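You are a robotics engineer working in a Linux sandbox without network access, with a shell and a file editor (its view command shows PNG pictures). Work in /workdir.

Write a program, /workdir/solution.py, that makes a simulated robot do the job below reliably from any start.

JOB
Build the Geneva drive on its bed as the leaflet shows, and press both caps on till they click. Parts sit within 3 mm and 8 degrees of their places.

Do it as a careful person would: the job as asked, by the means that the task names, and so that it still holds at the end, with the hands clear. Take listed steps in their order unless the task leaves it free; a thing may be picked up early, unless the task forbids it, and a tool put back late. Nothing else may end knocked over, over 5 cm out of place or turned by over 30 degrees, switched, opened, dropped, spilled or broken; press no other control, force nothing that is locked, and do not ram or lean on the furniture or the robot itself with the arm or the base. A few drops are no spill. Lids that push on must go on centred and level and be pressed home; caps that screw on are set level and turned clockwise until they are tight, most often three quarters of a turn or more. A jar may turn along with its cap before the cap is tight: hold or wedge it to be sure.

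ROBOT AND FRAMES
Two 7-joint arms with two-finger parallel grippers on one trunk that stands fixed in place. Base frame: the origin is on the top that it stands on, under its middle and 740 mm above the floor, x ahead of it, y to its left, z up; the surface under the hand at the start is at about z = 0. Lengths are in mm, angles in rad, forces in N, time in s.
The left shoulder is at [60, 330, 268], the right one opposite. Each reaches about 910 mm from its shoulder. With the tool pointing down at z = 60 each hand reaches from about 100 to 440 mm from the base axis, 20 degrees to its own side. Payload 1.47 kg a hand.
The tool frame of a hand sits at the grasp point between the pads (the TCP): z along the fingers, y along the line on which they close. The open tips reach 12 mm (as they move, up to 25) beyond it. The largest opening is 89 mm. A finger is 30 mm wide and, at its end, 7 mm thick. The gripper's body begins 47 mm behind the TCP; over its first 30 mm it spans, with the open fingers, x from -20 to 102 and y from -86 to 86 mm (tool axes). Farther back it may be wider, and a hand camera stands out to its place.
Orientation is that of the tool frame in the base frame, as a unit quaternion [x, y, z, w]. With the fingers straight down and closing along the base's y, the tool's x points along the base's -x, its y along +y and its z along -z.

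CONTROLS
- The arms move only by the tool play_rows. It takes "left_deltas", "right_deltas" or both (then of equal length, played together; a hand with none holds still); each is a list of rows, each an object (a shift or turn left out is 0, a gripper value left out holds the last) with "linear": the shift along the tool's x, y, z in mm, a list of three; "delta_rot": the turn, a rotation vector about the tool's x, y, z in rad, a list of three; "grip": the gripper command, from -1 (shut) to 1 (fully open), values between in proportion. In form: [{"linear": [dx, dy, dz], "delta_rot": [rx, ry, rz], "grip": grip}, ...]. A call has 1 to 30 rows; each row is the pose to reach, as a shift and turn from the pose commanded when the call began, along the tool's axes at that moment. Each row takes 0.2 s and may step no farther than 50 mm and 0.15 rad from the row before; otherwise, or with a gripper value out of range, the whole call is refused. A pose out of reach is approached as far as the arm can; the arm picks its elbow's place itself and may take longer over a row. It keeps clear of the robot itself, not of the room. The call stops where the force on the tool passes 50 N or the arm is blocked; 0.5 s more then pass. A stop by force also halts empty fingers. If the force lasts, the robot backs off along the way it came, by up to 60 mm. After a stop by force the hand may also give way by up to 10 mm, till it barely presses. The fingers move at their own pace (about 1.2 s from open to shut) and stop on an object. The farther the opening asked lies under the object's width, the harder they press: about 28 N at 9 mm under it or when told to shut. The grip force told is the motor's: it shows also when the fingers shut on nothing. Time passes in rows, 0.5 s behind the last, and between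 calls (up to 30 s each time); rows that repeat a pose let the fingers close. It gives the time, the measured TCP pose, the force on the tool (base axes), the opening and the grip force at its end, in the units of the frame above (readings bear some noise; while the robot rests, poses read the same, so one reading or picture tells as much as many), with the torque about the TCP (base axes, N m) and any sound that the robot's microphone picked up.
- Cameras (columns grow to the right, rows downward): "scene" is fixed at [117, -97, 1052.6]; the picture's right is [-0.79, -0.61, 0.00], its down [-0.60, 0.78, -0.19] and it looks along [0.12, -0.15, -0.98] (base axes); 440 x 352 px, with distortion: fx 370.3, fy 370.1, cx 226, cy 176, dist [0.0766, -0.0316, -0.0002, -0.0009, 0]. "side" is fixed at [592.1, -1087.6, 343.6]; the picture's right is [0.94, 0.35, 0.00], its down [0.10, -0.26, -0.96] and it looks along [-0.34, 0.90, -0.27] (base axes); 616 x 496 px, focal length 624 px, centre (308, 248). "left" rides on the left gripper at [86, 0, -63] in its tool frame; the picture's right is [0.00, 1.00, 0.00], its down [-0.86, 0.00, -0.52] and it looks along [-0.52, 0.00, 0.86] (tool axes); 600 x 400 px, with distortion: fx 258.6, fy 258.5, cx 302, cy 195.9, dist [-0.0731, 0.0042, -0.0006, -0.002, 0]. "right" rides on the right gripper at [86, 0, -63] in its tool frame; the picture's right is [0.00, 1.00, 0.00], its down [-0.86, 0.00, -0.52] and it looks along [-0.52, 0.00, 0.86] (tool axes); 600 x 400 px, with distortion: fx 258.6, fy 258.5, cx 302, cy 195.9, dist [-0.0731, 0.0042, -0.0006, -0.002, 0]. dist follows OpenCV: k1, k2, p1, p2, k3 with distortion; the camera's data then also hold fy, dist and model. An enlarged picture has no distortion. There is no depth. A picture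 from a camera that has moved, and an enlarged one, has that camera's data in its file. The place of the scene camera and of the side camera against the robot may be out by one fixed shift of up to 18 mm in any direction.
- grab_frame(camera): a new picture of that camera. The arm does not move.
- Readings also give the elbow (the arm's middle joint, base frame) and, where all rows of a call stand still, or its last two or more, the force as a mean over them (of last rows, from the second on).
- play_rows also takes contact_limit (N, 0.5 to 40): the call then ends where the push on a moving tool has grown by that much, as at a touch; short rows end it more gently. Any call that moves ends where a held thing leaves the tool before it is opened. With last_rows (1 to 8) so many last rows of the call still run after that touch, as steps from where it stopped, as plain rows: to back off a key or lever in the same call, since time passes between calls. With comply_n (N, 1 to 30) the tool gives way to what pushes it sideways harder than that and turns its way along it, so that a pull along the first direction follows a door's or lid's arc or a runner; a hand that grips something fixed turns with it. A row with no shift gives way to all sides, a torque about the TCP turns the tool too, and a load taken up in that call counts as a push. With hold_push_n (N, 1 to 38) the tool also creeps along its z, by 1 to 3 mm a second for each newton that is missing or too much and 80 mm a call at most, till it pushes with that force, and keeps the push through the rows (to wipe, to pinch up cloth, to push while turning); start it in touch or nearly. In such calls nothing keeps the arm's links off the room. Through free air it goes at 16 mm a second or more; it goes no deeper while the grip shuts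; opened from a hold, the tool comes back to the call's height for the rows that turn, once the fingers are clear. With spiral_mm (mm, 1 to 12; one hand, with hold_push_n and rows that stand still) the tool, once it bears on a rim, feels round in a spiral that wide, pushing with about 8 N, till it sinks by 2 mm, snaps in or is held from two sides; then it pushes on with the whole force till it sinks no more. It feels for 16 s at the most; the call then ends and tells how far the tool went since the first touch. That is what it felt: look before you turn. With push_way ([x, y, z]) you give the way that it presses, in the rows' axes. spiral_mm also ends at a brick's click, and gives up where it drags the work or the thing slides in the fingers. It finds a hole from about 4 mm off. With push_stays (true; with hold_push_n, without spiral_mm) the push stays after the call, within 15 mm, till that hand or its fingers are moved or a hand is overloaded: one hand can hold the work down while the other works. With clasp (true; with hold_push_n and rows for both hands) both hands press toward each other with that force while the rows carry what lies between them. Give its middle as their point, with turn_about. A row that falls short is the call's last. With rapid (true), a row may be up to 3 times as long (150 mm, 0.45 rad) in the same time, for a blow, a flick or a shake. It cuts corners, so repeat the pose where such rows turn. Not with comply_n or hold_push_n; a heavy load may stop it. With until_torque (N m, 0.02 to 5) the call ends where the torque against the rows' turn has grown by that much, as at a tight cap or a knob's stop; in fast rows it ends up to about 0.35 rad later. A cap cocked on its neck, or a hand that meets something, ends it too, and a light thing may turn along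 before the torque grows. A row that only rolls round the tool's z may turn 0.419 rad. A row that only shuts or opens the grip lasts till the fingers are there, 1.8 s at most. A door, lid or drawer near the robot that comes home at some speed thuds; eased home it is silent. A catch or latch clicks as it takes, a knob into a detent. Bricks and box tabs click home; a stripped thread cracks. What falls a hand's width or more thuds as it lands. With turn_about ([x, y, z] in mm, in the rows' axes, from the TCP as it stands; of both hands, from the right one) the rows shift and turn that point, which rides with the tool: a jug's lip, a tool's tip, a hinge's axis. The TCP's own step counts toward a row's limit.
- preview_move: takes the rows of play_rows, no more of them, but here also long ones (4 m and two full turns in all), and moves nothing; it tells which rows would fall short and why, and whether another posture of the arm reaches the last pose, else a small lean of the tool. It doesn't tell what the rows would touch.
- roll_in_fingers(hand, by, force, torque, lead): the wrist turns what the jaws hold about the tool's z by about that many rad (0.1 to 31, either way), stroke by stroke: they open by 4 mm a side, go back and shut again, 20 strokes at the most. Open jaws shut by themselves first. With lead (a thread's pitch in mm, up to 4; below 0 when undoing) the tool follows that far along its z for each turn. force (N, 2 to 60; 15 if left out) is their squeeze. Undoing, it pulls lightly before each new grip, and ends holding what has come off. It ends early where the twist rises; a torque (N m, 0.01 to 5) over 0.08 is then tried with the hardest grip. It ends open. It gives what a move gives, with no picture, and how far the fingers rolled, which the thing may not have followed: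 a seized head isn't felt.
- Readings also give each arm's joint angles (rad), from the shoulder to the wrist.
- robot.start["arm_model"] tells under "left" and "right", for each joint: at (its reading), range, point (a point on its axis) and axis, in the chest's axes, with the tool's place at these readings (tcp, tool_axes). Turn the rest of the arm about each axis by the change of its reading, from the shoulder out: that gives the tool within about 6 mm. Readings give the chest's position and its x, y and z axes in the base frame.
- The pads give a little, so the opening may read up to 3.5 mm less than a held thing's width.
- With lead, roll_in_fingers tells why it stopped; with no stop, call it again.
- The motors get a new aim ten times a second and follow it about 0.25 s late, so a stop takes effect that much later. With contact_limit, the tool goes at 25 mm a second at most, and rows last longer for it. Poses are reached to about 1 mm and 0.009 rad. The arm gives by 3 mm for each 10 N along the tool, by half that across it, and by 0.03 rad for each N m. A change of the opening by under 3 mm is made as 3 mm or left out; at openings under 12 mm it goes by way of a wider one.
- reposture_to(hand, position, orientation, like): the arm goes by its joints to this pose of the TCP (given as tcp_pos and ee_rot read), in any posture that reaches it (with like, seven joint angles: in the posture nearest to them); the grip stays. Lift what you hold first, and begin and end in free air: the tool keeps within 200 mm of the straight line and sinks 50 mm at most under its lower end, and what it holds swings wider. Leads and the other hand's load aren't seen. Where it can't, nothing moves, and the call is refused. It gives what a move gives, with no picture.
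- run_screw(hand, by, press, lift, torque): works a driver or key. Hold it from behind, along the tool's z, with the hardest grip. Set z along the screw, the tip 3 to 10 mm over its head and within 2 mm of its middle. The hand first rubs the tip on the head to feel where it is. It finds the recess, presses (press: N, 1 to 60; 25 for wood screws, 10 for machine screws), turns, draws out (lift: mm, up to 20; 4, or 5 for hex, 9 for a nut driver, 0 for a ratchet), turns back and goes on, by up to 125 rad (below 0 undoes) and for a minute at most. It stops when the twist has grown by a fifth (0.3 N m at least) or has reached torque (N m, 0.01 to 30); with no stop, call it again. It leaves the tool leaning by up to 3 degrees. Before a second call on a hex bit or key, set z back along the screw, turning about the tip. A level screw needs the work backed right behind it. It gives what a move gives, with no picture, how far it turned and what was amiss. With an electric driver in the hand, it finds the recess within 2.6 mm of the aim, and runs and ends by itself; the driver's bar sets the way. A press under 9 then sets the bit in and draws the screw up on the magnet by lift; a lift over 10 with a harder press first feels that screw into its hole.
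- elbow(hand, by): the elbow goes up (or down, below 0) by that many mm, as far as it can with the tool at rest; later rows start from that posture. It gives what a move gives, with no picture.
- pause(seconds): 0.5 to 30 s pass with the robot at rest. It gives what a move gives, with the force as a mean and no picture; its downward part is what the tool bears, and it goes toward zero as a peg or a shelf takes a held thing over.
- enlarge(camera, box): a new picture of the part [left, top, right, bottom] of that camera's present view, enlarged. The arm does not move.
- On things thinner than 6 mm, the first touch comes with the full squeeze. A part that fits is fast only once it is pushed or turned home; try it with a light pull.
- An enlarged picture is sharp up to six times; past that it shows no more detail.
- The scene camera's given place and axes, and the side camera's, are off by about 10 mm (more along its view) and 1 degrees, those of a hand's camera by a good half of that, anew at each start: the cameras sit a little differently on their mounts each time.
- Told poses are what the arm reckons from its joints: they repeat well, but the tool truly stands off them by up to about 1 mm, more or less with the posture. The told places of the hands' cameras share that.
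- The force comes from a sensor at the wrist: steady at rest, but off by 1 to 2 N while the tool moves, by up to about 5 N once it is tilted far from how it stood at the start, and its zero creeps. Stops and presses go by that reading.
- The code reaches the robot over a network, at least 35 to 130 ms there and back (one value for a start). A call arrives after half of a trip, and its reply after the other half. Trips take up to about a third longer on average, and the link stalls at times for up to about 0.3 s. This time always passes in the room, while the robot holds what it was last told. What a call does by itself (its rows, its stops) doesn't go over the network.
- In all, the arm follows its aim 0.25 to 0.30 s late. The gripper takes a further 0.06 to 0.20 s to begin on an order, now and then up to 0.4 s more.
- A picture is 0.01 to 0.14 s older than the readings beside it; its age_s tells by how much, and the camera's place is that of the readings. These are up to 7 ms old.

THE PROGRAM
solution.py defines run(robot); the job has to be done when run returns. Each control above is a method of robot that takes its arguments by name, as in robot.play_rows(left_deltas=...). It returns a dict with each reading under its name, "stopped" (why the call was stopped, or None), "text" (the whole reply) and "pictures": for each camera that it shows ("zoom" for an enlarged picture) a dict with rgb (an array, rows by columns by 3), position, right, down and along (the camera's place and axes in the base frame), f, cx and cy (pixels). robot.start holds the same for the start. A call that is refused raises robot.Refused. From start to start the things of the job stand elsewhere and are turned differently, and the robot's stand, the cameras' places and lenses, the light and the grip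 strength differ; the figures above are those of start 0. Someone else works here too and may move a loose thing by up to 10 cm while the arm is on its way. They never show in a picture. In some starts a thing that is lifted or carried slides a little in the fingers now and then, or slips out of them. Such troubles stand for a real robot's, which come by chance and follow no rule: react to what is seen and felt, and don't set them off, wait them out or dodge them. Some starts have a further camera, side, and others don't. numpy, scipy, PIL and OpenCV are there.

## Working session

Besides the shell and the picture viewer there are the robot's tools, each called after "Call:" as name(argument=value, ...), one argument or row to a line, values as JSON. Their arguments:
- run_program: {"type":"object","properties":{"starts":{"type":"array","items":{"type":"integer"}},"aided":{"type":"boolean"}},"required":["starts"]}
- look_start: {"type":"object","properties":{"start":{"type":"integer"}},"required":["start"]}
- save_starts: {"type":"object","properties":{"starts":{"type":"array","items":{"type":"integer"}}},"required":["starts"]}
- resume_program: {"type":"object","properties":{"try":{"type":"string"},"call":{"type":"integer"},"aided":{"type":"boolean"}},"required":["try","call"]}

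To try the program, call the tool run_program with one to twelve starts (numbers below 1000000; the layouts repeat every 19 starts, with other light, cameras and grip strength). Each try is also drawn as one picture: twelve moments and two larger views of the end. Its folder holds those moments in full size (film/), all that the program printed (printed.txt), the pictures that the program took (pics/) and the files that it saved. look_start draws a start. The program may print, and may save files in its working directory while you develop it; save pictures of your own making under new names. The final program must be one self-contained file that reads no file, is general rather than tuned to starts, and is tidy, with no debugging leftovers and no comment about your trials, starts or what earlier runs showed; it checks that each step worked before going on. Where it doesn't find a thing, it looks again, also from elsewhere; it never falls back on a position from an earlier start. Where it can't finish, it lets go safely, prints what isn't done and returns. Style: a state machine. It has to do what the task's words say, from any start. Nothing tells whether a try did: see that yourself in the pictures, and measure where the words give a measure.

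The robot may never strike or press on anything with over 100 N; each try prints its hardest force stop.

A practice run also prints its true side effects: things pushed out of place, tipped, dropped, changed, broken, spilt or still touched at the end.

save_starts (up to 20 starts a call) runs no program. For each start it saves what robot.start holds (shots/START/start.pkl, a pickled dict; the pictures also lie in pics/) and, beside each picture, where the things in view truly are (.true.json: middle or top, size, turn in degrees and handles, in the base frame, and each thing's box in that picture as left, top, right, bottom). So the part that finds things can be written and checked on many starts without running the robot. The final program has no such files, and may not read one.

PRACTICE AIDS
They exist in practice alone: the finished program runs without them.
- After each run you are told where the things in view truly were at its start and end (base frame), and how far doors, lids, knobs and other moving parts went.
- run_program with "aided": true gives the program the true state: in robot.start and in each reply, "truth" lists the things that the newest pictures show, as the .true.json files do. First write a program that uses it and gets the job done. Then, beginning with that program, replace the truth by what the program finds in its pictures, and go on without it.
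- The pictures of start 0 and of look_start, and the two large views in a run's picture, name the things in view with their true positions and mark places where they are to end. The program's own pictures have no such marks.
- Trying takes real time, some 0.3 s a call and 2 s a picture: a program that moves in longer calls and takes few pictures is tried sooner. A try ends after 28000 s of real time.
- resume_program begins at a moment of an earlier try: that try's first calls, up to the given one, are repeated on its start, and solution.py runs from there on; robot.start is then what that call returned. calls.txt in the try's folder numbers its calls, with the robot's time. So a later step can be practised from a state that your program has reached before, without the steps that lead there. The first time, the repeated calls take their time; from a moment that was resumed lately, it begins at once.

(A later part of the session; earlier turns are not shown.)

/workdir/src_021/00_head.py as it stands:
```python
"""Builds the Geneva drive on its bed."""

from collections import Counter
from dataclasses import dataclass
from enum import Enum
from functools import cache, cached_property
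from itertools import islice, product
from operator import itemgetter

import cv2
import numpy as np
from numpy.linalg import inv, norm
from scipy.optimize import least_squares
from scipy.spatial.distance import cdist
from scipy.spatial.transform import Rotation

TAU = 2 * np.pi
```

```bash
cd /workdir; cat src/40_bench.py src/45_pilot.py
```

```text
# ------------------------------------------------------------------ what is known of the bench

# How far a thing's x, y, z and its turns about these may be off when it is looked at.
RESTING = (4, 4, 0.03, 0.0003, 0.0003, 0.1)
TUMBLED = (4, 4, 6, 0.2, 0.2, 0.2)
SETTLED = (1, 1, 1, 0.02, 0.02, 0.02)
FREE = (10, 10, 10, 0.04, 0.04, 0.06)
IN_HAND = (0.7, 0.7, 2, 0.01, 0.01, 0.02)
ON_POST = (1, 1, 0.03, 0.0003, 0.0003, 0.05)
SLIDING = (0.7, 0.7, 2, 0.005, 0.005, 0.05)


class Thing:
    """A thing with its pose on what carries it: the bench (None), another thing, or an arm."""

    def __init__(self, kind, base=None, seat=None, depth=0.0):
        self.kind, self.shape = kind, kind.shape
        self.base, self.seat, self.depth = base, seat, depth    # where it belongs, and how far it slides on
        self.carrier, self.local, self.doubt = None, None, 0.0
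        self.fitted = self.handled = self.strayed = False       # a strayed part may lie any way up
        self.last_place, self.missed_at = None, []

    @property
    def known(self):
        return self.local is not None

    @property
    def pose(self):
        return self.local if self.carrier is None else self.carrier.pose @ self.local

    @property
    def middle(self):
        return apply(self.pose, self.shape.middle)

    @property
    def home(self):
        return self.base.pose @ self.seat

    @property
    def nominal(self):
        """Its home if what it sits on is turned just as the leaflet shows."""
        return self.base.nominal @ self.seat if self.base else self.pose

    @property
    def height(self):
        """How far it stands above its home."""
        return self.pose[2, 3] - self.home[2, 3]

    @property
    def threaded(self):
        """Whether it is on its post, pin or hexagon, or in its socket."""
        return norm(self.pose[:2, 3] - self.home[:2, 3]) < 4.5 and self.height < self.depth - 1 and self.pose[2, 2] > 0.99

    @property
    def askew(self):
        """How far it is turned from the way the leaflet shows."""
        return wrap(yaw_of(self.pose) - yaw_of(self.nominal), self.kind.period) if self.kind.period else 0.0

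    @property
    def slack(self):
        return SLIDING if self.threaded else RESTING

    def put(self, pose, carrier=None, doubt=0.0):
        self.carrier, self.doubt = carrier, doubt
        self.local = pose if carrier is None else inv(carrier.pose) @ pose

    def forget(self):
        self.last_place = self.last_place if self.strayed else self.middle
        self.carrier, self.local, self.fitted, self.strayed = None, None, False, True

    def misses(self, place):
        """How often it was looked for in vain at a place."""
        return sum(norm((place - other)[:2]) < 22 for other in self.missed_at)

    def balls(self, margin):
        return np.c_[apply(self.pose, self.shape.cloud), np.full(len(self.shape.cloud), margin)]


class Bench:
    """The bed, the parts in the leaflet's order, and what else is in the arms' way."""

    def __init__(self, arms):
        self.arms = arms
        self.bed, self.block, self.leaflet = Thing(BED_KIND), Thing(BLOCK_KIND), Thing(LEAFLET_KIND)
        crank = Thing(CRANK_KIND, self.bed, flat(CRANK_POST, 0, 23), 53)
        star = Thing(STAR_KIND, self.bed, flat(STAR_POST, 0, 32), 44)
        self.parts = [Thing(SHORT_KIND, self.bed, flat(CRANK_POST, 0, 15), 61),
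                      Thing(TALL_KIND, self.bed, flat(STAR_POST, 0, 15), 61),
                      crank, Thing(ROLLER_KIND, crank, flat(-35, 0, 8), 12), star,
                      Thing(HANDLE_KIND, crank, flat(0, 0, 33), 10), Thing(DIAL_KIND, star, flat(0, 0, 24), 10),
                      Thing(POINTER_KIND, self.bed, flat(SOCKET, 0, 15), 15),
                      Thing(CAP_KIND, self.bed, flat(CRANK_POST, 0, 66.5), 9.5),
                      Thing(CAP_KIND, self.bed, flat(STAR_POST, 0, 66.5), 9.5)]

    def things(self, but=()):
        """The things whose places are known and that no hand holds."""
        return [thing for thing in (self.bed, self.block, *self.parts)
                if thing.known and thing is not self.held and thing not in but]

    @property
    def cruise(self):
        """The height above which nothing stands on the bench but the leaflet."""
        return max([76] + [apply(thing.pose, thing.shape.corners)[:, 2].max() for thing in self.things()]) + 12

    @property
    def held(self):
        return next((part for part in self.parts if isinstance(part.carrier, Arm)), None)

    @property
    def main_arm(self):
        return min(self.arms, key=lambda arm: norm(arm.linkage.shoulder - self.bed.middle))

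    def way_up(self, part, grasp):
        """The tool's poses from its grasp on a part to where the part is above everything."""
        upward = part.depth + 3 if part.threaded or part.kind is POINTER_KIND else 3
        return [part.pose @ grasp] + ascent(part.pose @ grasp, max(self.cruise - part.shape.lowest(part.pose), 20), upward)

    def other(self, arm):
        return self.arms[1 - self.arms.index(arm)]

    def fixtures(self, arm):
        """Balls round what is tall: the mast, the other arm and the leaflet."""
        balls = [MAST, self.other(arm).balls(STOWED)]
        if self.leaflet.known:
            face = apply(LEAFLET_LEAN, [(x, y, -6) for x in np.linspace(-205, 205, 22) for y in np.linspace(10, 300, 16)])
            rear = [(x, y, z) for x in np.linspace(-190, 190, 7) for y in (170, 240, 310, 380) for z in (50, 130, 210)]
            balls += [np.c_[apply(self.leaflet.pose, face), np.full(len(face), 14 + self.leaflet.doubt)],
                      np.c_[apply(self.leaflet.pose, rear), np.full(len(rear), 50 + self.leaflet.doubt)]]
        return np.vstack(balls)

    def room(self, arm, touching=(), without=()):
        """The space round an arm; it may come right up to the bed's things and to those in touching."""
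        exact = [thing for thing in self.things() if thing.fitted or thing in touching or thing is self.bed and not thing.doubt]
        things = [thing.balls(0 if thing in exact else 2.5 + thing.doubt / 2) for thing in self.things(without)]
        return Room(arm, self.other(arm), self.fixtures(arm), things)

    def free_places(self, part):
        """Poses for a part on bare patches of the bench, within easy reach of the arm that is nearest to the bed."""
        arm = self.main_arm
        places = np.vstack([arc(*arm.linkage.shoulder[:2], radius, -2, 2, 40 / radius) for radius in range(300, 600, 40)])
        used = cv2.convexHull(np.float32([thing.middle[:2] for thing in self.things()] + [(60, -330), (60, 330)]))
        places = places[[cv2.pointPolygonTest(used, tuple(place), True) > -30 for place in places]]
        solid = self.room(arm, without=[part]).solid
        solid = solid[solid[:, 2] < 250]
        clear = (cdist(places, solid[:, :2]) - solid[:, 3]).min(1) - part.shape.radius
        merit = np.minimum(clear, 90) - 0.05 * norm(places - part.middle[:2], axis=1)
        return [flat(*places[k], 0, yaw) for k in np.argsort(-merit)[:8] if clear[k] > 25 for yaw in np.arange(8) * TAU / 8]


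class Room:
    """Tells which poses an arm can take without touching anything."""

    def __init__(self, arm, other, fixtures, things):
        self.arm, self.linkage = arm, arm.linkage
        self.solid = np.vstack([fixtures, arm.linkage.column, *things])
        self.tall = np.vstack([fixtures, *(balls[balls[:, 2] > 55][::5] for balls in things)])
        # The robot keeps a hand well away from the other arm and from its own arm's foot.
        self.guarded = np.vstack([self.solid, other.balls(STOWED) + (0, 0, 0, 70), arm.linkage.column + (0, 0, 0, 8),
                                  (*arm.linkage.shoulder[:2], 55, 82)])

    def gap(self, tool, opening, held=None):
        """The least distance from the hand, and what it holds, to anything else."""
        bodies = [(hand_shape(round(opening)), tool, self.guarded)] + ([(held.shape, tool @ held.local, self.solid)] if held else [])
        return min(min(gap_to_boxes(shape, pose, balls), shape.lowest(pose)) for shape, pose, balls in bodies)

    def reaches(self, tool, spare=0.0):
        """Whether the arm gets there, with that much to spare both ways, and its links stay clear."""
        if any(norm(pose[:3, 3] - tool[:3, 3]) < 20 and norm(rotvec(inv(pose) @ tool)) < 0.15 for pose in self.arm.barred):
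            return False
        outward = unit((tool[:3, 3] - self.linkage.shoulder) * (1, 1, 0))
        for shift in {-spare / 3, 0, spare}:
            joints = self.linkage.posture(shifted(tool, shift * outward))
            if joints is None or gap_between(self.linkage.balls(joints), self.tall) < 5:
                return False
        return True

    def rate(self, tool, opening, above):
        """How good a pose is to come down to from the one above; None if it won't do."""
        wrist = abs(self.linkage.polar(tool)[3])
        if wrist > 2.7 or self.gap(tool, opening) < 0.5 or not (self.reaches(tool, 12) and self.reaches(above, 12)):
            return None
        gap = min(self.gap(tool + share * (above - tool), opening) for share in (0.1, 0.3, 0.6, 1))
        straightness = max(0.5 - abs(self.linkage.posture(tool)[5]), 0)     # a straight wrist moves jerkily
        return min(gap, 9) - 0.6 * wrist ** 2 - 25 * straightness if gap > 0.5 else None

    def routes(self, goal, opening, held=None):
        """Lists of poses that lead clear of everything from the arm's place to the goal."""
        here = self.arm.pose
        ends = [(pose[:3, 3], self.gap(pose, opening, held) - 0.5, self.reaches(pose)) for pose in (here, goal)]

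        def passable(pose):
            near = [end for end in ends if norm(pose[:3, 3] - end[0]) < 100]
            return (self.gap(pose, opening, held) >= min([8] + [end[1] for end in near])
                    and (self.reaches(pose) or not all(end[2] for end in near)))

        for stations in detours(self.arm.polar(), self.linkage.polar(goal)):
            poses = self.arm.swing(*stations)
            if all(map(passable, poses[2::4])) and all(map(passable, poses)):
                yield poses


def detours(start, end):
    """Lists of polar stations that lead to the end: the direct way first, then higher, nearer in, or at random."""
    low = max(start[2], end[2])
    for height in sorted({low, low + 50, *(z for z in (250, 340, 420) if z > low)}):
        for farthest in [1000] + [limit for limit in (560, 440, 320) if limit < max(start[1], end[1])]:
            yield [np.r_[at[0], min(at[1], farthest), height, at[3:]] for at in (start, end)] + [end]
    chance = np.random.default_rng(0)
    for _ in range(400):
        stations = [start + (end - start) * share for share in np.sort(chance.random(2) * 1.4 - 0.2).clip(0, 1)]
        for station in stations:
            station[:3] += chance.normal(0, 0.2), chance.normal(0, 80), abs(chance.normal(0, 120))
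            station[1] = max(station[1], 100)
        yield stations + [end]


# ------------------------------------------------------------------ choosing a grasp

TILTS = ((0,), (0.2, -0.2), (0.37, -0.37), (0.55, -0.5), (0.72, -0.58), (0.9,))
PICKS = (-0.5, -0.3, -0.13, 0, 0.3, 0.6, 0.9)       # the tool's tilts for taking a part that lies over
STEEPEST = (-0.55, 1.1)                             # and the most that it tilts to stand it up
PLAYS = (11.0, 5.0)     # how much wider than a part the jaws open round it: as a rule, and where room is short


def grasp_pose(grip, yaw, tilt):
    """The tool in a part's frame, with the fingers' lowest corner just above the grip's low end."""
    side = -1 if tilt < 0 else 1
    lead = min(15 * np.cos(tilt), max(3.5, 0.15 * (grip.high - grip.low) / max(abs(np.tan(tilt)), 1e-6)))
    corner = np.array([grip.x - side * lead * np.cos(yaw), -side * lead * np.sin(yaw), grip.low + 1.5])
    axes = pointing_down(yaw, tilt)
    return frame(corner - axes @ (-15 * side, 0, tip_reach(grip.width)), axes)


def ascent(tool, rise, upward=3.0):
    """Poses that raise the tool by rise: straight up at first, then back along the fingers."""
    low = shifted(tool, (0, 0, min(upward, rise)))
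    return straight(tool, low, 6) + straight(low, shifted(low, tool[:3, 2] * max(rise - upward, 0) / tool[2, 2]), 16)


def twins(kind, pose):
    """All the poses in which a part looks as it does in the given one."""
    return [pose @ flat(yaw=yaw) for yaw in np.arange(0, TAU - 0.01, kind.period or TAU / 24)]


def nearest_twin(kind, pose, other):
    """Of the poses in which a part looks as it does in the given one, the nearest to the other."""
    turn = yaw_of(inv(pose) @ other)
    return pose @ flat(yaw=turn - (wrap(turn, kind.period) if kind.period else 0))


def stance_for(part, rotation, grasp, opening):
    """A held part's pose, turned so, as low over the origin as it and the hand can go."""
    pose = part.shape.standing(rotation)
    return shifted(pose, (0, 0, max(1 - hand_shape(round(opening)).lowest(pose @ grasp), 0)))


def righting_ways(part, play):
    """Grasps on a part that lies over and the stances that they can turn it to, as (merit, grip, grasp, stance)."""
    up, floor = part.pose[2, :3], part.shape.lowest(part.pose)
    for grip, yaw, pick in ((grip, yaw, pick) for grip in part.kind.grips for yaw in grip.yaws for pick in PICKS):
        ahead, aside, _ = up @ spin((0, 0, yaw))
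        tilt = wrap(np.arctan2(-ahead, up[2]) - 0.3) + 0.3 + pick
        axes, end = pointing_down(yaw, tilt), np.clip(tilt, *STEEPEST)
        middle, short, ways = np.array([grip.x, 0, (grip.low + grip.high) / 2]), abs(tilt - end), []
        for along, deep in product((4, 7, 11, 15, 19, 23, 26), (2.5, 3.5, 5, 7)) if abs(aside) < 0.72 else ():
            grasp = frame(middle - axes @ (along - 15, 0, tip_reach(grip.width) - deep), axes)
            stance = stance_for(part, pointing_down(yaw, end) @ axes.T, grasp, grip.width + play)
            if fingers_shape(grip.width).lowest(part.pose @ grasp) > floor + 1.2 and part.shape.lowest(stance) < 2.5:
                hold = min(along, 30 - along, 1.5 * deep, 7) - 10 * abs(aside)
                ways.append((round(hold - 3 * short - (10 + 20 * short) * (short > part.kind.steady)), grip, grasp, stance))
        yield from sorted(ways, key=lambda way: -way[0])[:5]


@dataclass
class Plan:
    """An arm, its grasp in the part's frame, and the pose in which the part is to be left."""

    arm: Arm
    grip: Grip
    grasp: np.ndarray
    opening: float
    goal: np.ndarray
    final: bool = False     # else the part is only set down where it can be taken anew


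def best_goal(room, goals, grasp, opening, cruise):
    """The best of the goals to bring a held part down to, as (merit, goal), or None."""
    rated = [(room.rate(goal @ grasp, opening, shifted(goal @ grasp, (0, 0, cruise - goal[2, 3]))), goal) for goal in goals]
    return max((item for item in rated if item[0] is not None), key=itemgetter(0), default=None)


class Planner:
    """Finds a way for one of the arms, the first if it can, to move a part."""

    def __init__(self, bench, part, arms):
        self.bench, self.part = bench, part
        self.rooms = [(bench.room(arm, [part]), bench.room(arm, without=[part])) for arm in arms]

    def best(self, choice, ways, play):
        """The best plan for an arm among some (grip, grasp, goals), or None."""
        (here, there), part = self.rooms[choice], self.part
        picks = [(here.rate(part.pose @ grasp, grip.width + play, self.bench.way_up(part, grasp)[-1]), grip, grasp, goals)
                 for grip, grasp, goals in ways if (part.pose @ grasp)[2, 2] < -0.5]
        plans = []
        for merit, grip, grasp, goals in sorted((pick for pick in picks if pick[0] is not None), key=lambda pick: -pick[0]):
            end = best_goal(there, goals, grasp, grip.width + play, self.bench.cruise)
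            if end:
                plans.append((merit + end[0], Plan(here.arm, grip, grasp, grip.width + play, end[1])))
            if len(plans) * len(goals) >= 16:
                break
        return max(plans, key=itemgetter(0))[1] if plans else None

    def to(self, goals, play):
        """Plans to take the part to one of the goals, the least tilted first."""
        for level, choice in sorted(np.ndindex(len(TILTS), len(self.rooms)), key=lambda pair: pair[0] + 1.5 * pair[1]):
            for grip in self.part.kind.grips:
                yield self.best(choice, [(grip, grasp_pose(grip, yaw, tilt), goals) for tilt in TILTS[level] for yaw in grip.yaws], play)

    def upright(self, places, play):
        """Plans to stand the part up at one of the places, or at least to turn it that way."""
        ways = sorted(righting_ways(self.part, play), key=lambda way: -way[0])
        for _, group in groupby(ways, key=itemgetter(0)):
            group = [(grip, grasp, [place @ stance for place in places]) for _, grip, grasp, stance in group]
            for choice in range(len(self.rooms)):
                yield self.best(choice, group, play)

    def plan(self):
        """Straight to the part's home if that can be done, else to a better place on the bench."""
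        part, places = self.part, [] if self.part.threaded else self.bench.free_places(self.part)
        for play in PLAYS:
            for plan in filter(None, self.to(twins(part.kind, part.nominal if part.threaded else part.home), play)):
                return replace(plan, final=True)
            for plan in filter(None, self.to(places, play) if part.pose[2, 2] > 0.75 else self.upright(places, play)):
                return plan
        return None


# ------------------------------------------------------------------ moving about


class Trouble(Exception):
    """A step didn't work."""


def viewpoints(arm, target, distance, turn=0.0, aside=0.0):
    """Tool poses from which the camera has a point ahead of it (or that far aside), the most upright first."""
    bearing = arm.linkage.polar(frame(target))[0]
    for (tilt, share), change in product(((0, 1), (0, 0.6), (0.4, 0.6), (0.8, 0.4), (1.1, 0.2)), (1, 1.25, 0.8, 1.5)):
        axes = pointing_down(bearing + share * turn, tilt)
        yield frame(target - axes @ apply(arm.mount, (aside, 0, distance * change)), axes)


class Pilot:
    """Takes one arm at a time over the bench, with the other one folded away."""

    def __init__(self, bench):
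        self.bench = bench

    def stow(self, arm):
        """Folds an arm away at its own side."""
        if arm.stowed:
            return
        if not (self.bench.leaflet.known and self.travel(arm, arm.rest, WIDEST)):
            high = arm.polar()
            high[1:3] = min(high[1], 520), 420
            arm.play(arm.swing(high, arm.linkage.polar(arm.rest)), WIDEST)
        arm.repose(arm.rest, STOWED)
        arm.stowed = True

    def travel(self, arm, goal, opening=None):
        """Takes an arm to a pose; tells whether there is a clear way to it."""
        if arm.stowed:
            self.stow(self.bench.other(arm))
            arm.repose(arm.rest, arm.linkage.posture(arm.rest))
            arm.stowed = False
        for poses in islice(self.bench.room(arm).routes(goal, opening or arm.opening, self.bench.held), 12):
            if arm.can(poses):
                if not arm.play(poses, opening):
                    raise Trouble(arm.reply["stopped"] or "the arm fell short")
                arm.raise_elbow()
                return True
        arm.barred.append(goal)
        return False

    def go(self, arm, goal, opening=None):
        if not self.travel(arm, goal, opening):
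            raise Trouble("there is no clear way")

    def descend(self, arm, poses):
        """Takes a hand down among the things, feeling for whatever may be in its way."""
        if not arm.can(poses):
            arm.barred.append(poses[-1])
            raise Trouble("the arm can't get down there")
        if not arm.play(poses, contact_limit=5):
            raise Trouble(arm.reply["stopped"] or "the arm fell short")

    def rise(self, arm):
        """Takes a hand up above the things: straight up if it holds one, else back along its fingers."""
        held = self.bench.held
        by = self.bench.cruise - (held.shape.lowest(held.pose) if held else arm.pose[2, 3] - 25)
        if by > 0:
            arm.play(straight(arm.pose, shifted(arm.pose, (0, 0, by)), 8) if held else ascent(arm.pose, by))

    def face(self, arm, target, *manner):
        """Brings an arm's camera to look at a point; tells whether there is a place to do so from."""
        room = self.bench.room(arm)
        poses = (pose for pose in viewpoints(arm, target, *manner)
                 if pose[2, 3] > self.bench.cruise + 30 and room.gap(pose, WIDEST) > 15 and room.reaches(pose, 12))
        return any(self.travel(arm, pose, WIDEST) for pose in islice(poses, 3))
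```

```bash
cd /workdir; cat src/50_look.py src/17_kinds.py src/15_parts.py src/00_head.py
```

```text
# ------------------------------------------------------------------ looking


def screens(bench, arm, thing):
    """What may hide a thing from an arm's camera."""
    near = [other for other in (bench.bed, bench.block, *bench.parts)
            if other.known and other is not thing and norm(other.middle - thing.middle) < other.shape.radius + thing.shape.radius + 60]
    return [(fingers_shape(round(arm.opening)), arm.pose)] + [(other.shape, other.pose) for other in near]


def surroundings(shape, pose, reach):
    corners = apply(pose, shape.corners)
    return np.vstack([corners + step for step in reach * np.array([(1, 0, 0), (-1, 0, 0), (0, 1, 0), (0, -1, 0)])])


def weigh_range(view, shape, seen, expected, slack):
    """Moves a fitted pose along the line of sight toward the expected one, as a thing's size tells its range only roughly."""
    middle = apply(seen, shape.middle)
    ray, error = middle - view.eye, middle - apply(expected, shape.middle)
    weighed = ray / np.square(slack[:3])
    return shifted(seen, -ray * (weighed @ error) / (weighed @ ray + (shape.radius / 0.2) ** 2))


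def match(view, kind, pose, others, reach, turn, slack=RESTING):
    """The best fit of a thing within reach mm and turn rad of a pose, as (score, pose)."""
    shape, turn = kind.shape, min(turn, kind.period / 2)
    turns = np.linspace(-turn, turn, 2 * round(turn / 0.06) + 1) if turn > 0.03 else [0]

    def fitted(start):
        end = refine(view, shape, start, slack, others)
        return support(view, shape, end, others), end

    def merit(fit):
        return fit[0] - 0.06 * (norm(apply(fit[1], shape.middle) - apply(pose, shape.middle)) / max(reach, 2.5)) ** 2

    ranges = (-1.8, -0.9, 0, 0.9, 1.8) if slack[2] > 3 else [0]
    toward = unit(view.eye - apply(pose, shape.middle))
    poses = [shifted(turned(pose, yaw), toward * step * slack[2]) for yaw in turns for step in ranges]
    starts = [start for _, start in sweep(view, shape, poses, reach, others, 55)[:3]]
    coarse = view.reduced(int(np.clip(shape.radius * view.scale(pose[:3, 3]) / 50, 1, 4)))
    starts += [refine(coarse, shape, start, slack, others) for start in starts[:2]]
    best = max(map(fitted, [pose, *starts]), key=merit)
    if len(turns) > 1 and kind is not BED_KIND:
        centred = frame(best[1][:3, 3], pose[:3, :3])
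        starts = [turned(centred, yaw) for yaw in np.arange(-turn, turn, 0.03)]
        starts.sort(key=lambda start: -support(coarse, shape, start, others))
        best = max([best, *map(fitted, starts[:2])], key=merit)
    return best[0], weigh_range(view, shape, best[1], pose, slack)


def locate(bench, arm, thing, reach, turn=0.0, slack=RESTING):
    """Looks closely at a thing and corrects its pose; tells whether it is there."""
    view = arm.camera.close_up(surroundings(thing.shape, thing.pose, reach + 6))
    score, pose = match(view, thing.kind, thing.pose, screens(bench, arm, thing), reach, turn, slack)
    if score > 0.45:
        thing.put(pose, thing.carrier)
    return score > 0.45


def leaning(down):
    """The least turn that makes a direction point down."""
    axis = np.cross(down, FOOT)
    return spin(np.arctan2(norm(axis), np.dot(down, FOOT)) * (unit(axis) if axis.any() else np.array([0, 1, 0])))


def closed_in(view, shape, pose):
    """A rough pose drawn to the edges in a view."""
    coarse = view.reduced(int(np.clip(shape.radius * view.scale(pose[:3, 3]) / 35, 1, 6)))
    for picture in (coarse, coarse, view):
        pose = refine(picture, shape, pose, TUMBLED)
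    return pose


def guesses(view, kind, place, reach):
    """The likeliest poses of a part that lies anyhow near a place, as one view has them."""
    shape, pixel = kind.shape, view.project(place)

    def swept(downs, floor, step, size):
        poses = []
        for down in downs:
            stance = shape.standing(leaning(down))
            x, y, _ = view.on_plane(pixel, floor + apply(stance, shape.middle)[2])[0]
            poses += [flat(x, y, floor, yaw) @ stance for yaw in (kind.turns(step) if down in (FOOT, TOP) else np.arange(0, TAU, step))]
        return [pose for _, pose in sweep(view, shape, poses, reach, (), size)]

    slants = [(np.sin(lean) * np.cos(way), np.sin(lean) * np.sin(way), -np.cos(lean))
              for lean in np.arange(0.3, np.pi if kind.sides else 1, 0.35) for way in kind.turns(0.35 / np.sin(lean))]
    starts = [pose for down in (FOOT, *kind.sides) for floor in (0, 18, 40) for pose in swept([down], floor, 0.1, 30)[:2]]
    poses = [closed_in(view, shape, pose) for pose in starts + swept(slants, 10, 0.2, 16)[:50]]
    poses.sort(key=lambda pose: (0.4 - support(view, shape, pose)) * len(view.edges(shape, pose, 4)[0]))
    return [pose for k, pose in enumerate(poses) if all(abs(pose - other)[:3, 2].max() > 0.1 for other in poses[:k])][:5] + poses[1:3]


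def triangulate(views, shape, poses):
    """One pose from those that several views give."""
    middles = np.array([apply(pose, shape.middle) for pose in poses])
    across = np.array([np.eye(3) - 0.99 * np.outer(ray, ray) for ray in unit(middles - [view.eye for view in views])])
    middle = np.linalg.solve(across.sum(0), np.einsum("kij,kj", across, middles))
    rotation = Rotation.from_matrix([pose[:3, :3] for pose in poses]).mean().as_matrix()
    return frame(middle - rotation @ shape.middle, rotation)


def find_pose(looks, kind, place, reach):
    """The best fit to several (view, screens) of a part that lies anyhow near a place, as (score, pose)."""
    shape, views, fits = kind.shape, [view for view, _ in looks], []
    for pose in [pose for view in views for pose in guesses(view, kind, place, reach)]:
        pose = triangulate(views, shape, [closed_in(view, shape, sweep(view, shape, [pose], reach, (), 25)[0][1]) for view in views])
        for _ in range(2):
            seen = [refine(view, shape, pose, SETTLED, others) for view, others in looks]
            pose = triangulate(views, shape, seen)
        backed, shown, whole = np.sum([np.array([support(view, shape, at, others), 1, 0]) * len(view.edges(shape, at, 4, others)[0])
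                                       + (0, 0, len(view.edges(shape, at, 4)[0])) for (view, others), at in zip(looks, seen)], axis=0)
        fits.append((backed - 0.4 * max(shown, whole / 2), backed / max(shown, whole / 2, 1), pose))
    _, score, pose = max(fits, key=itemgetter(0))
    if abs(pose[2, 2]) > 0.997:
        pose = nudged(pose, np.r_[0, 0, 0, rotvec(leaning(-pose[:3, 2] * np.sign(pose[2, 2])))], apply(pose, shape.middle))
    return score, shifted(pose, (0, 0, -shape.lowest(pose) * (shape.lowest(pose) < 3)))


def chart_of(bench, view):
    """A wide picture's chart, without the robot."""
    chart = Chart(view, np.vstack([MAST] + [arm.balls(arm.joints) for arm in bench.arms]))
    for arm in bench.arms:
        for prism in fingers_shape(round(arm.opening)).prisms:
            chart.cover(Shape(prism), arm.pose)
    return chart


def leads(bench, view, part):
    """Where a wide picture hints at a strayed part, by its shape or its colour alone, as (strength, place)."""
    chart = chart_of(bench, view)
    likeness = chart.likeness(part.kind.tint)
    if bench.leaflet.known:
        chart.cover(LEAFLET, bench.leaflet.pose @ LEAFLET_LEAN)
    alike = [(Shape(prism), thing.pose) for thing in bench.things() for prism in thing.shape.prisms
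             if chart.sample(likeness, apply(thing.pose, prism.top_points(3))).mean() > 0.4]
    for shape, pose in alike:
        chart.cover(shape, pose)
    found = list(chart.spots(part.kind, likeness, 6))
    for thing in bench.things():
        chart.cover(thing.shape, thing.pose)
    return found + [(score + 0.3, apply(pose, part.shape.middle)) for score, pose in chart.candidates(part.kind) if score > 0.53]


def take_stock(bench, view, wanted, doubt):
    """Searches a wide picture for the wanted things, and for loose ones that are no longer where they were."""
    chart = chart_of(bench, view)
    if not bench.leaflet.known or bench.leaflet.doubt > doubt + 4:
        score, pose = chart.leaflet()
        if score > 1.1:
            bench.leaflet.put(pose, doubt=doubt + 4)
    if bench.leaflet.known:
        chart.cover(LEAFLET, bench.leaflet.pose @ LEAFLET_LEAN)
    for thing in bench.things():
        if thing in wanted and chart.is_bare(thing.shape, thing.pose):
            thing.forget()
        else:
            chart.cover(thing.shape, thing.pose)
    for thing in sorted(wanted, key=lambda thing: SEARCH_ORDER.index(thing.kind)):
        for score, pose in [] if thing.known else chart.candidates(thing.kind):
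            if score > 0.53 and thing.misses(apply(pose, thing.shape.middle)) < 2:
                thing.put(pose, doubt=doubt)
                chart.cover(thing.shape, pose)
                if thing.kind is POINTER_KIND and not thing.handled:
                    bench.block.put(shifted(pose, (0, 0, -thing.kind.rest)), doubt=doubt)
                    chart.cover(BLOCK, bench.block.pose)
                break


def align_scene(bench, camera, view):
    """Corrects the scene camera's place by the bed, whose pose is known well; tells whether that worked."""
    others = [(thing.shape, thing.pose) for thing in bench.parts if thing.fitted]
    score, pose = match(view, BED_KIND, bench.bed.pose, others, 60, 0.06, (15, 15, 12, 0.015, 0.015, 0.03))
    if score < 0.45:
        return False
    step = inv(view.pose) @ bench.bed.pose @ inv(pose) @ view.pose
    view.pose, camera.fix = view.pose @ step, camera.fix @ step
    return True


def fit_mount(sightings, bed):
    """From pairs of a told camera place and the bed's pose before that camera: the camera's fix, the bed's pose, each misfit."""
    marks = np.vstack([np.c_[rectangle(200, 120), np.full(4, 15)], [(CRANK_POST, 0, 76), (STAR_POST, 0, 76)]])
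    trust = np.r_[np.full(3, 0.2), np.full(3, 80), np.array([1, 1, 100]) / (0.7 + bed.doubt)]

    def unpack(figures):
        return frame(figures[:3], spin(figures[3:6])), bed.pose @ flat(figures[6], figures[7], 0, figures[8])

    def errors(figures):
        fix, place = unpack(figures)
        return np.array([apply(told @ fix @ seen, marks) - apply(place, marks) for told, seen in sightings])

    best = least_squares(lambda figures: np.r_[errors(figures).ravel(), figures * trust], np.zeros(9),
                         x_scale=[1, 1, 1, 0.005, 0.005, 0.005, 1, 1, 0.005]).x
    return *unpack(best), np.abs(errors(best)).max((1, 2))


@dataclass(frozen=True)
class Grip:
    """Where the jaws may close on a part, in its own frame."""

    width: float
    low: float
    high: float
    yaws: tuple = tuple(np.arange(24) * TAU / 24)
    x: float = 0.0


@dataclass(frozen=True, eq=False)
class Kind:
    """A kind of part: how it looks from above, where it belongs on the bed, and how it is held."""

    name: str
    shape: Shape
    spot: tuple             # radii of a patch that it covers and of one that covers it
    period: float = 0.0     # the least turn that leaves it looking the same; 0 if it is round
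    grips: tuple = ()
    tint: tuple = ()        # its redness, yellowness and brightness against the bench's wood
    hue: str = "any"        # narrows the search for it in a wide picture
    sides: tuple = ()       # the ways, in its own frame, that may point down when it has fallen over
    steady: float = 0.6     # from how steep a lean it falls back on its foot
    rest: float = 0.0       # the height of its foot before it is fitted

    def turns(self, step):
        return np.arange(0, self.period, step) if self.period else np.zeros(1)


WOOD, SHADE, GREEN = (0, 0, 0), (0.03, 0.05, -0.4), (-0.45, -0.27, -0.32)
COPPER, PALE, BLACK = (0.24, 0.14, -0.4), (-0.28, -0.39, 0.55), (-0.12, -0.2, -1.1)
GOLD, YELLOW, RED = (0.03, 0.59, -0.1), (-0.08, 0.7, 0.2), (0.8, -0.15, -0.46)
FOOT, RIM, TOP = (0, 0, -1), (1, 0, 0), (0, 0, 1)

BED_KIND = Kind("bed", BED, (60, 122), TAU)
STAR_KIND = Kind("star wheel", STAR, (32, 61), TAU / 6, (Grip(28, 8, 24),), GOLD)
CRANK_KIND = Kind("crank wheel", CRANK, (38, 46), TAU, (Grip(24, 19, 33),), PALE)
DIAL_KIND = Kind("dial", DIAL, (24, 27), TAU / 6, (Grip(50, 0, 10),), PALE)
HANDLE_KIND = Kind("handle", HANDLE, (15, 34), TAU, (Grip(32, 0, 10, (0, np.pi)), Grip(14, 16, 38, x=-32)), RED,
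                   sides=((-0.19, 0.98, 0.11), (-0.19, -0.98, 0.11), (0.57, 0, 0.82)))
POINTER_KIND = Kind("pointer", POINTER, (12, 30), TAU, (Grip(12, 33, 51, (0, np.pi)), Grip(12, 18, 46, (TAU / 4, -TAU / 4))),
                    YELLOW, "yellow", sides=((0, 1, 0), (0, -1, 0), (-46, 0, -37), RIM, TOP), steady=0.02, rest=8)
TALL_KIND = Kind("tall collar", TALL_COLLAR, (12, 17), 0, (Grip(26, 1, 17),), COPPER, sides=(RIM,))
SHORT_KIND = Kind("short collar", SHORT_COLLAR, (12, 15), 0, (Grip(26, 0, 8),), COPPER, sides=(RIM,))
CAP_KIND = Kind("cap", CAP, (9, 13), 0, (Grip(20, 1, 13),), BLACK, "black", sides=(RIM, TOP))
ROLLER_KIND = Kind("roller", ROLLER, (5, 8), 0, (Grip(12, 1, 10),), BLACK, "black", sides=(RIM,))
BLOCK_KIND = Kind("pointer block", BLOCK, (25, 52), TAU)
LEAFLET_KIND = Kind("leaflet", LEAFLET, (0, 0), TAU)
SEARCH_ORDER = (BED_KIND, STAR_KIND, CRANK_KIND, DIAL_KIND, HANDLE_KIND, POINTER_KIND, CAP_KIND, TALL_KIND, SHORT_KIND, ROLLER_KIND)


def star_outline(pitch=70.0, tip=60.6, slot=6.55, root=34.4, lock=25.2):
    """Six slots, with an arc between each two that rests against the crank's lock disc."""
    lock_end = np.arccos((pitch ** 2 + lock ** 2 - tip ** 2) / (2 * pitch * lock))
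    end = (tip ** 2 - slot ** 2) ** 0.5
    finger = np.vstack([[(end, -slot)], arc(root, 0, slot, -TAU / 4, -3 * TAU / 4, 0.3), [(end, slot)]])
    sector = np.vstack([arc(pitch, 0, lock, np.pi + lock_end, np.pi - lock_end), finger @ spin((0, 0, TAU / 12))[:2, :2].T])
    return np.vstack([sector @ spin((0, 0, k * TAU / 6))[:2, :2].T for k in range(6)])


def lock_outline(radius=24.5, pitch=70.0, cut=61.5):
    """The lock disc, cut away on the pin's side."""
    at_disc = np.arccos((pitch ** 2 + radius ** 2 - cut ** 2) / (2 * pitch * radius))
    at_cut = np.arcsin(radius * np.sin(at_disc) / cut)
    return np.vstack([arc(0, 0, radius, np.pi + at_disc, 3 * np.pi - at_disc),
                      arc(-pitch, 0, cut, at_cut, -at_cut, 0.05)[1:-1]])


def collar(height):
    return Shape(Prism(circle(12.9), 0, height, 0.75, circle(6.25), 1.25))


def hex_end(z):
    return Prism(hexagon(20), z, z + 10, 1.25, circle(6.25), 0.4)


CRANK_POST, STAR_POST, SOCKET = -52.8, 17.2, 88.0
BED = Shape(Prism(rectangle(212, 130, corner=10), 3, 14.2),
            Prism(circle(6, CRANK_POST), 15, 76, 1.8), Prism(circle(6, STAR_POST), 15, 76, 1.8),
            Prism(rectangle(24, 24, SOCKET, corner=1.5), 15, 30, 0.8, rectangle(12.6, 12.6, SOCKET), 1.4))
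SHORT_COLLAR, TALL_COLLAR = collar(8), collar(17)
CRANK = Shape(Prism(circle(44), 0, 8, 0.8), Prism(lock_outline(), 8, 19, 0.8), Prism(circle(3, -35), 8, 20, 1.0),
              Prism(circle(12), 18.9, 33, 0.6), hex_end(33))
ROLLER = Shape(Prism(circle(5.9), 0, 10, 0.5, circle(3.2), 0.8))
STAR = Shape(Prism(star_outline(), 0, 8, 0.5), Prism(circle(14), 8, 24, 0.6), hex_end(24))
HANDLE = Shape(Prism(np.vstack([arc(0, 0, 16, -1.76, 1.76), arc(-32, 0, 10, 1.76, TAU - 1.76)]), 0, 10, 0.8,
                     hexagon(20.6), 1.25), Prism(circle(7, -32), 10, 40, 2.5, under=(0,)))
DIAL = Shape(Prism(circle(25), 0, 10, 0.8, hexagon(20.6), 1.25))
POINTER = Shape(Prism(rectangle(11.9, 11.9), 0, 46),
                Prism([(6, 6), (-6, 6), (-43, 1), (-43, -1), (-6, -6), (6, -6)], 46, 51, 0.5))
BLOCK = Shape(Prism(rectangle(90, 50, -20), 0, 22, 1.0))
CAP = Shape(Prism(circle(9.9), 0, 15, 2.0, under=(0.6, circle(6.1), 1.4)))
LEAFLET = Shape(Prism(rectangle(420, 305, 0, 152.5), -3, 0))
LEAFLET_LEAN = frame((0, 0, 0), spin((TAU / 6, 0, 0)))
"""Builds the Geneva drive on its bed."""

from collections import Counter
from dataclasses import dataclass, replace
from enum import Enum
from functools import cache, cached_property
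from itertools import groupby, islice, product
from operator import itemgetter

import cv2
import numpy as np
from numpy.linalg import inv, norm
from scipy.optimize import least_squares
from scipy.spatial.distance import cdist
from scipy.spatial.transform import Rotation

TAU = 2 * np.pi
```

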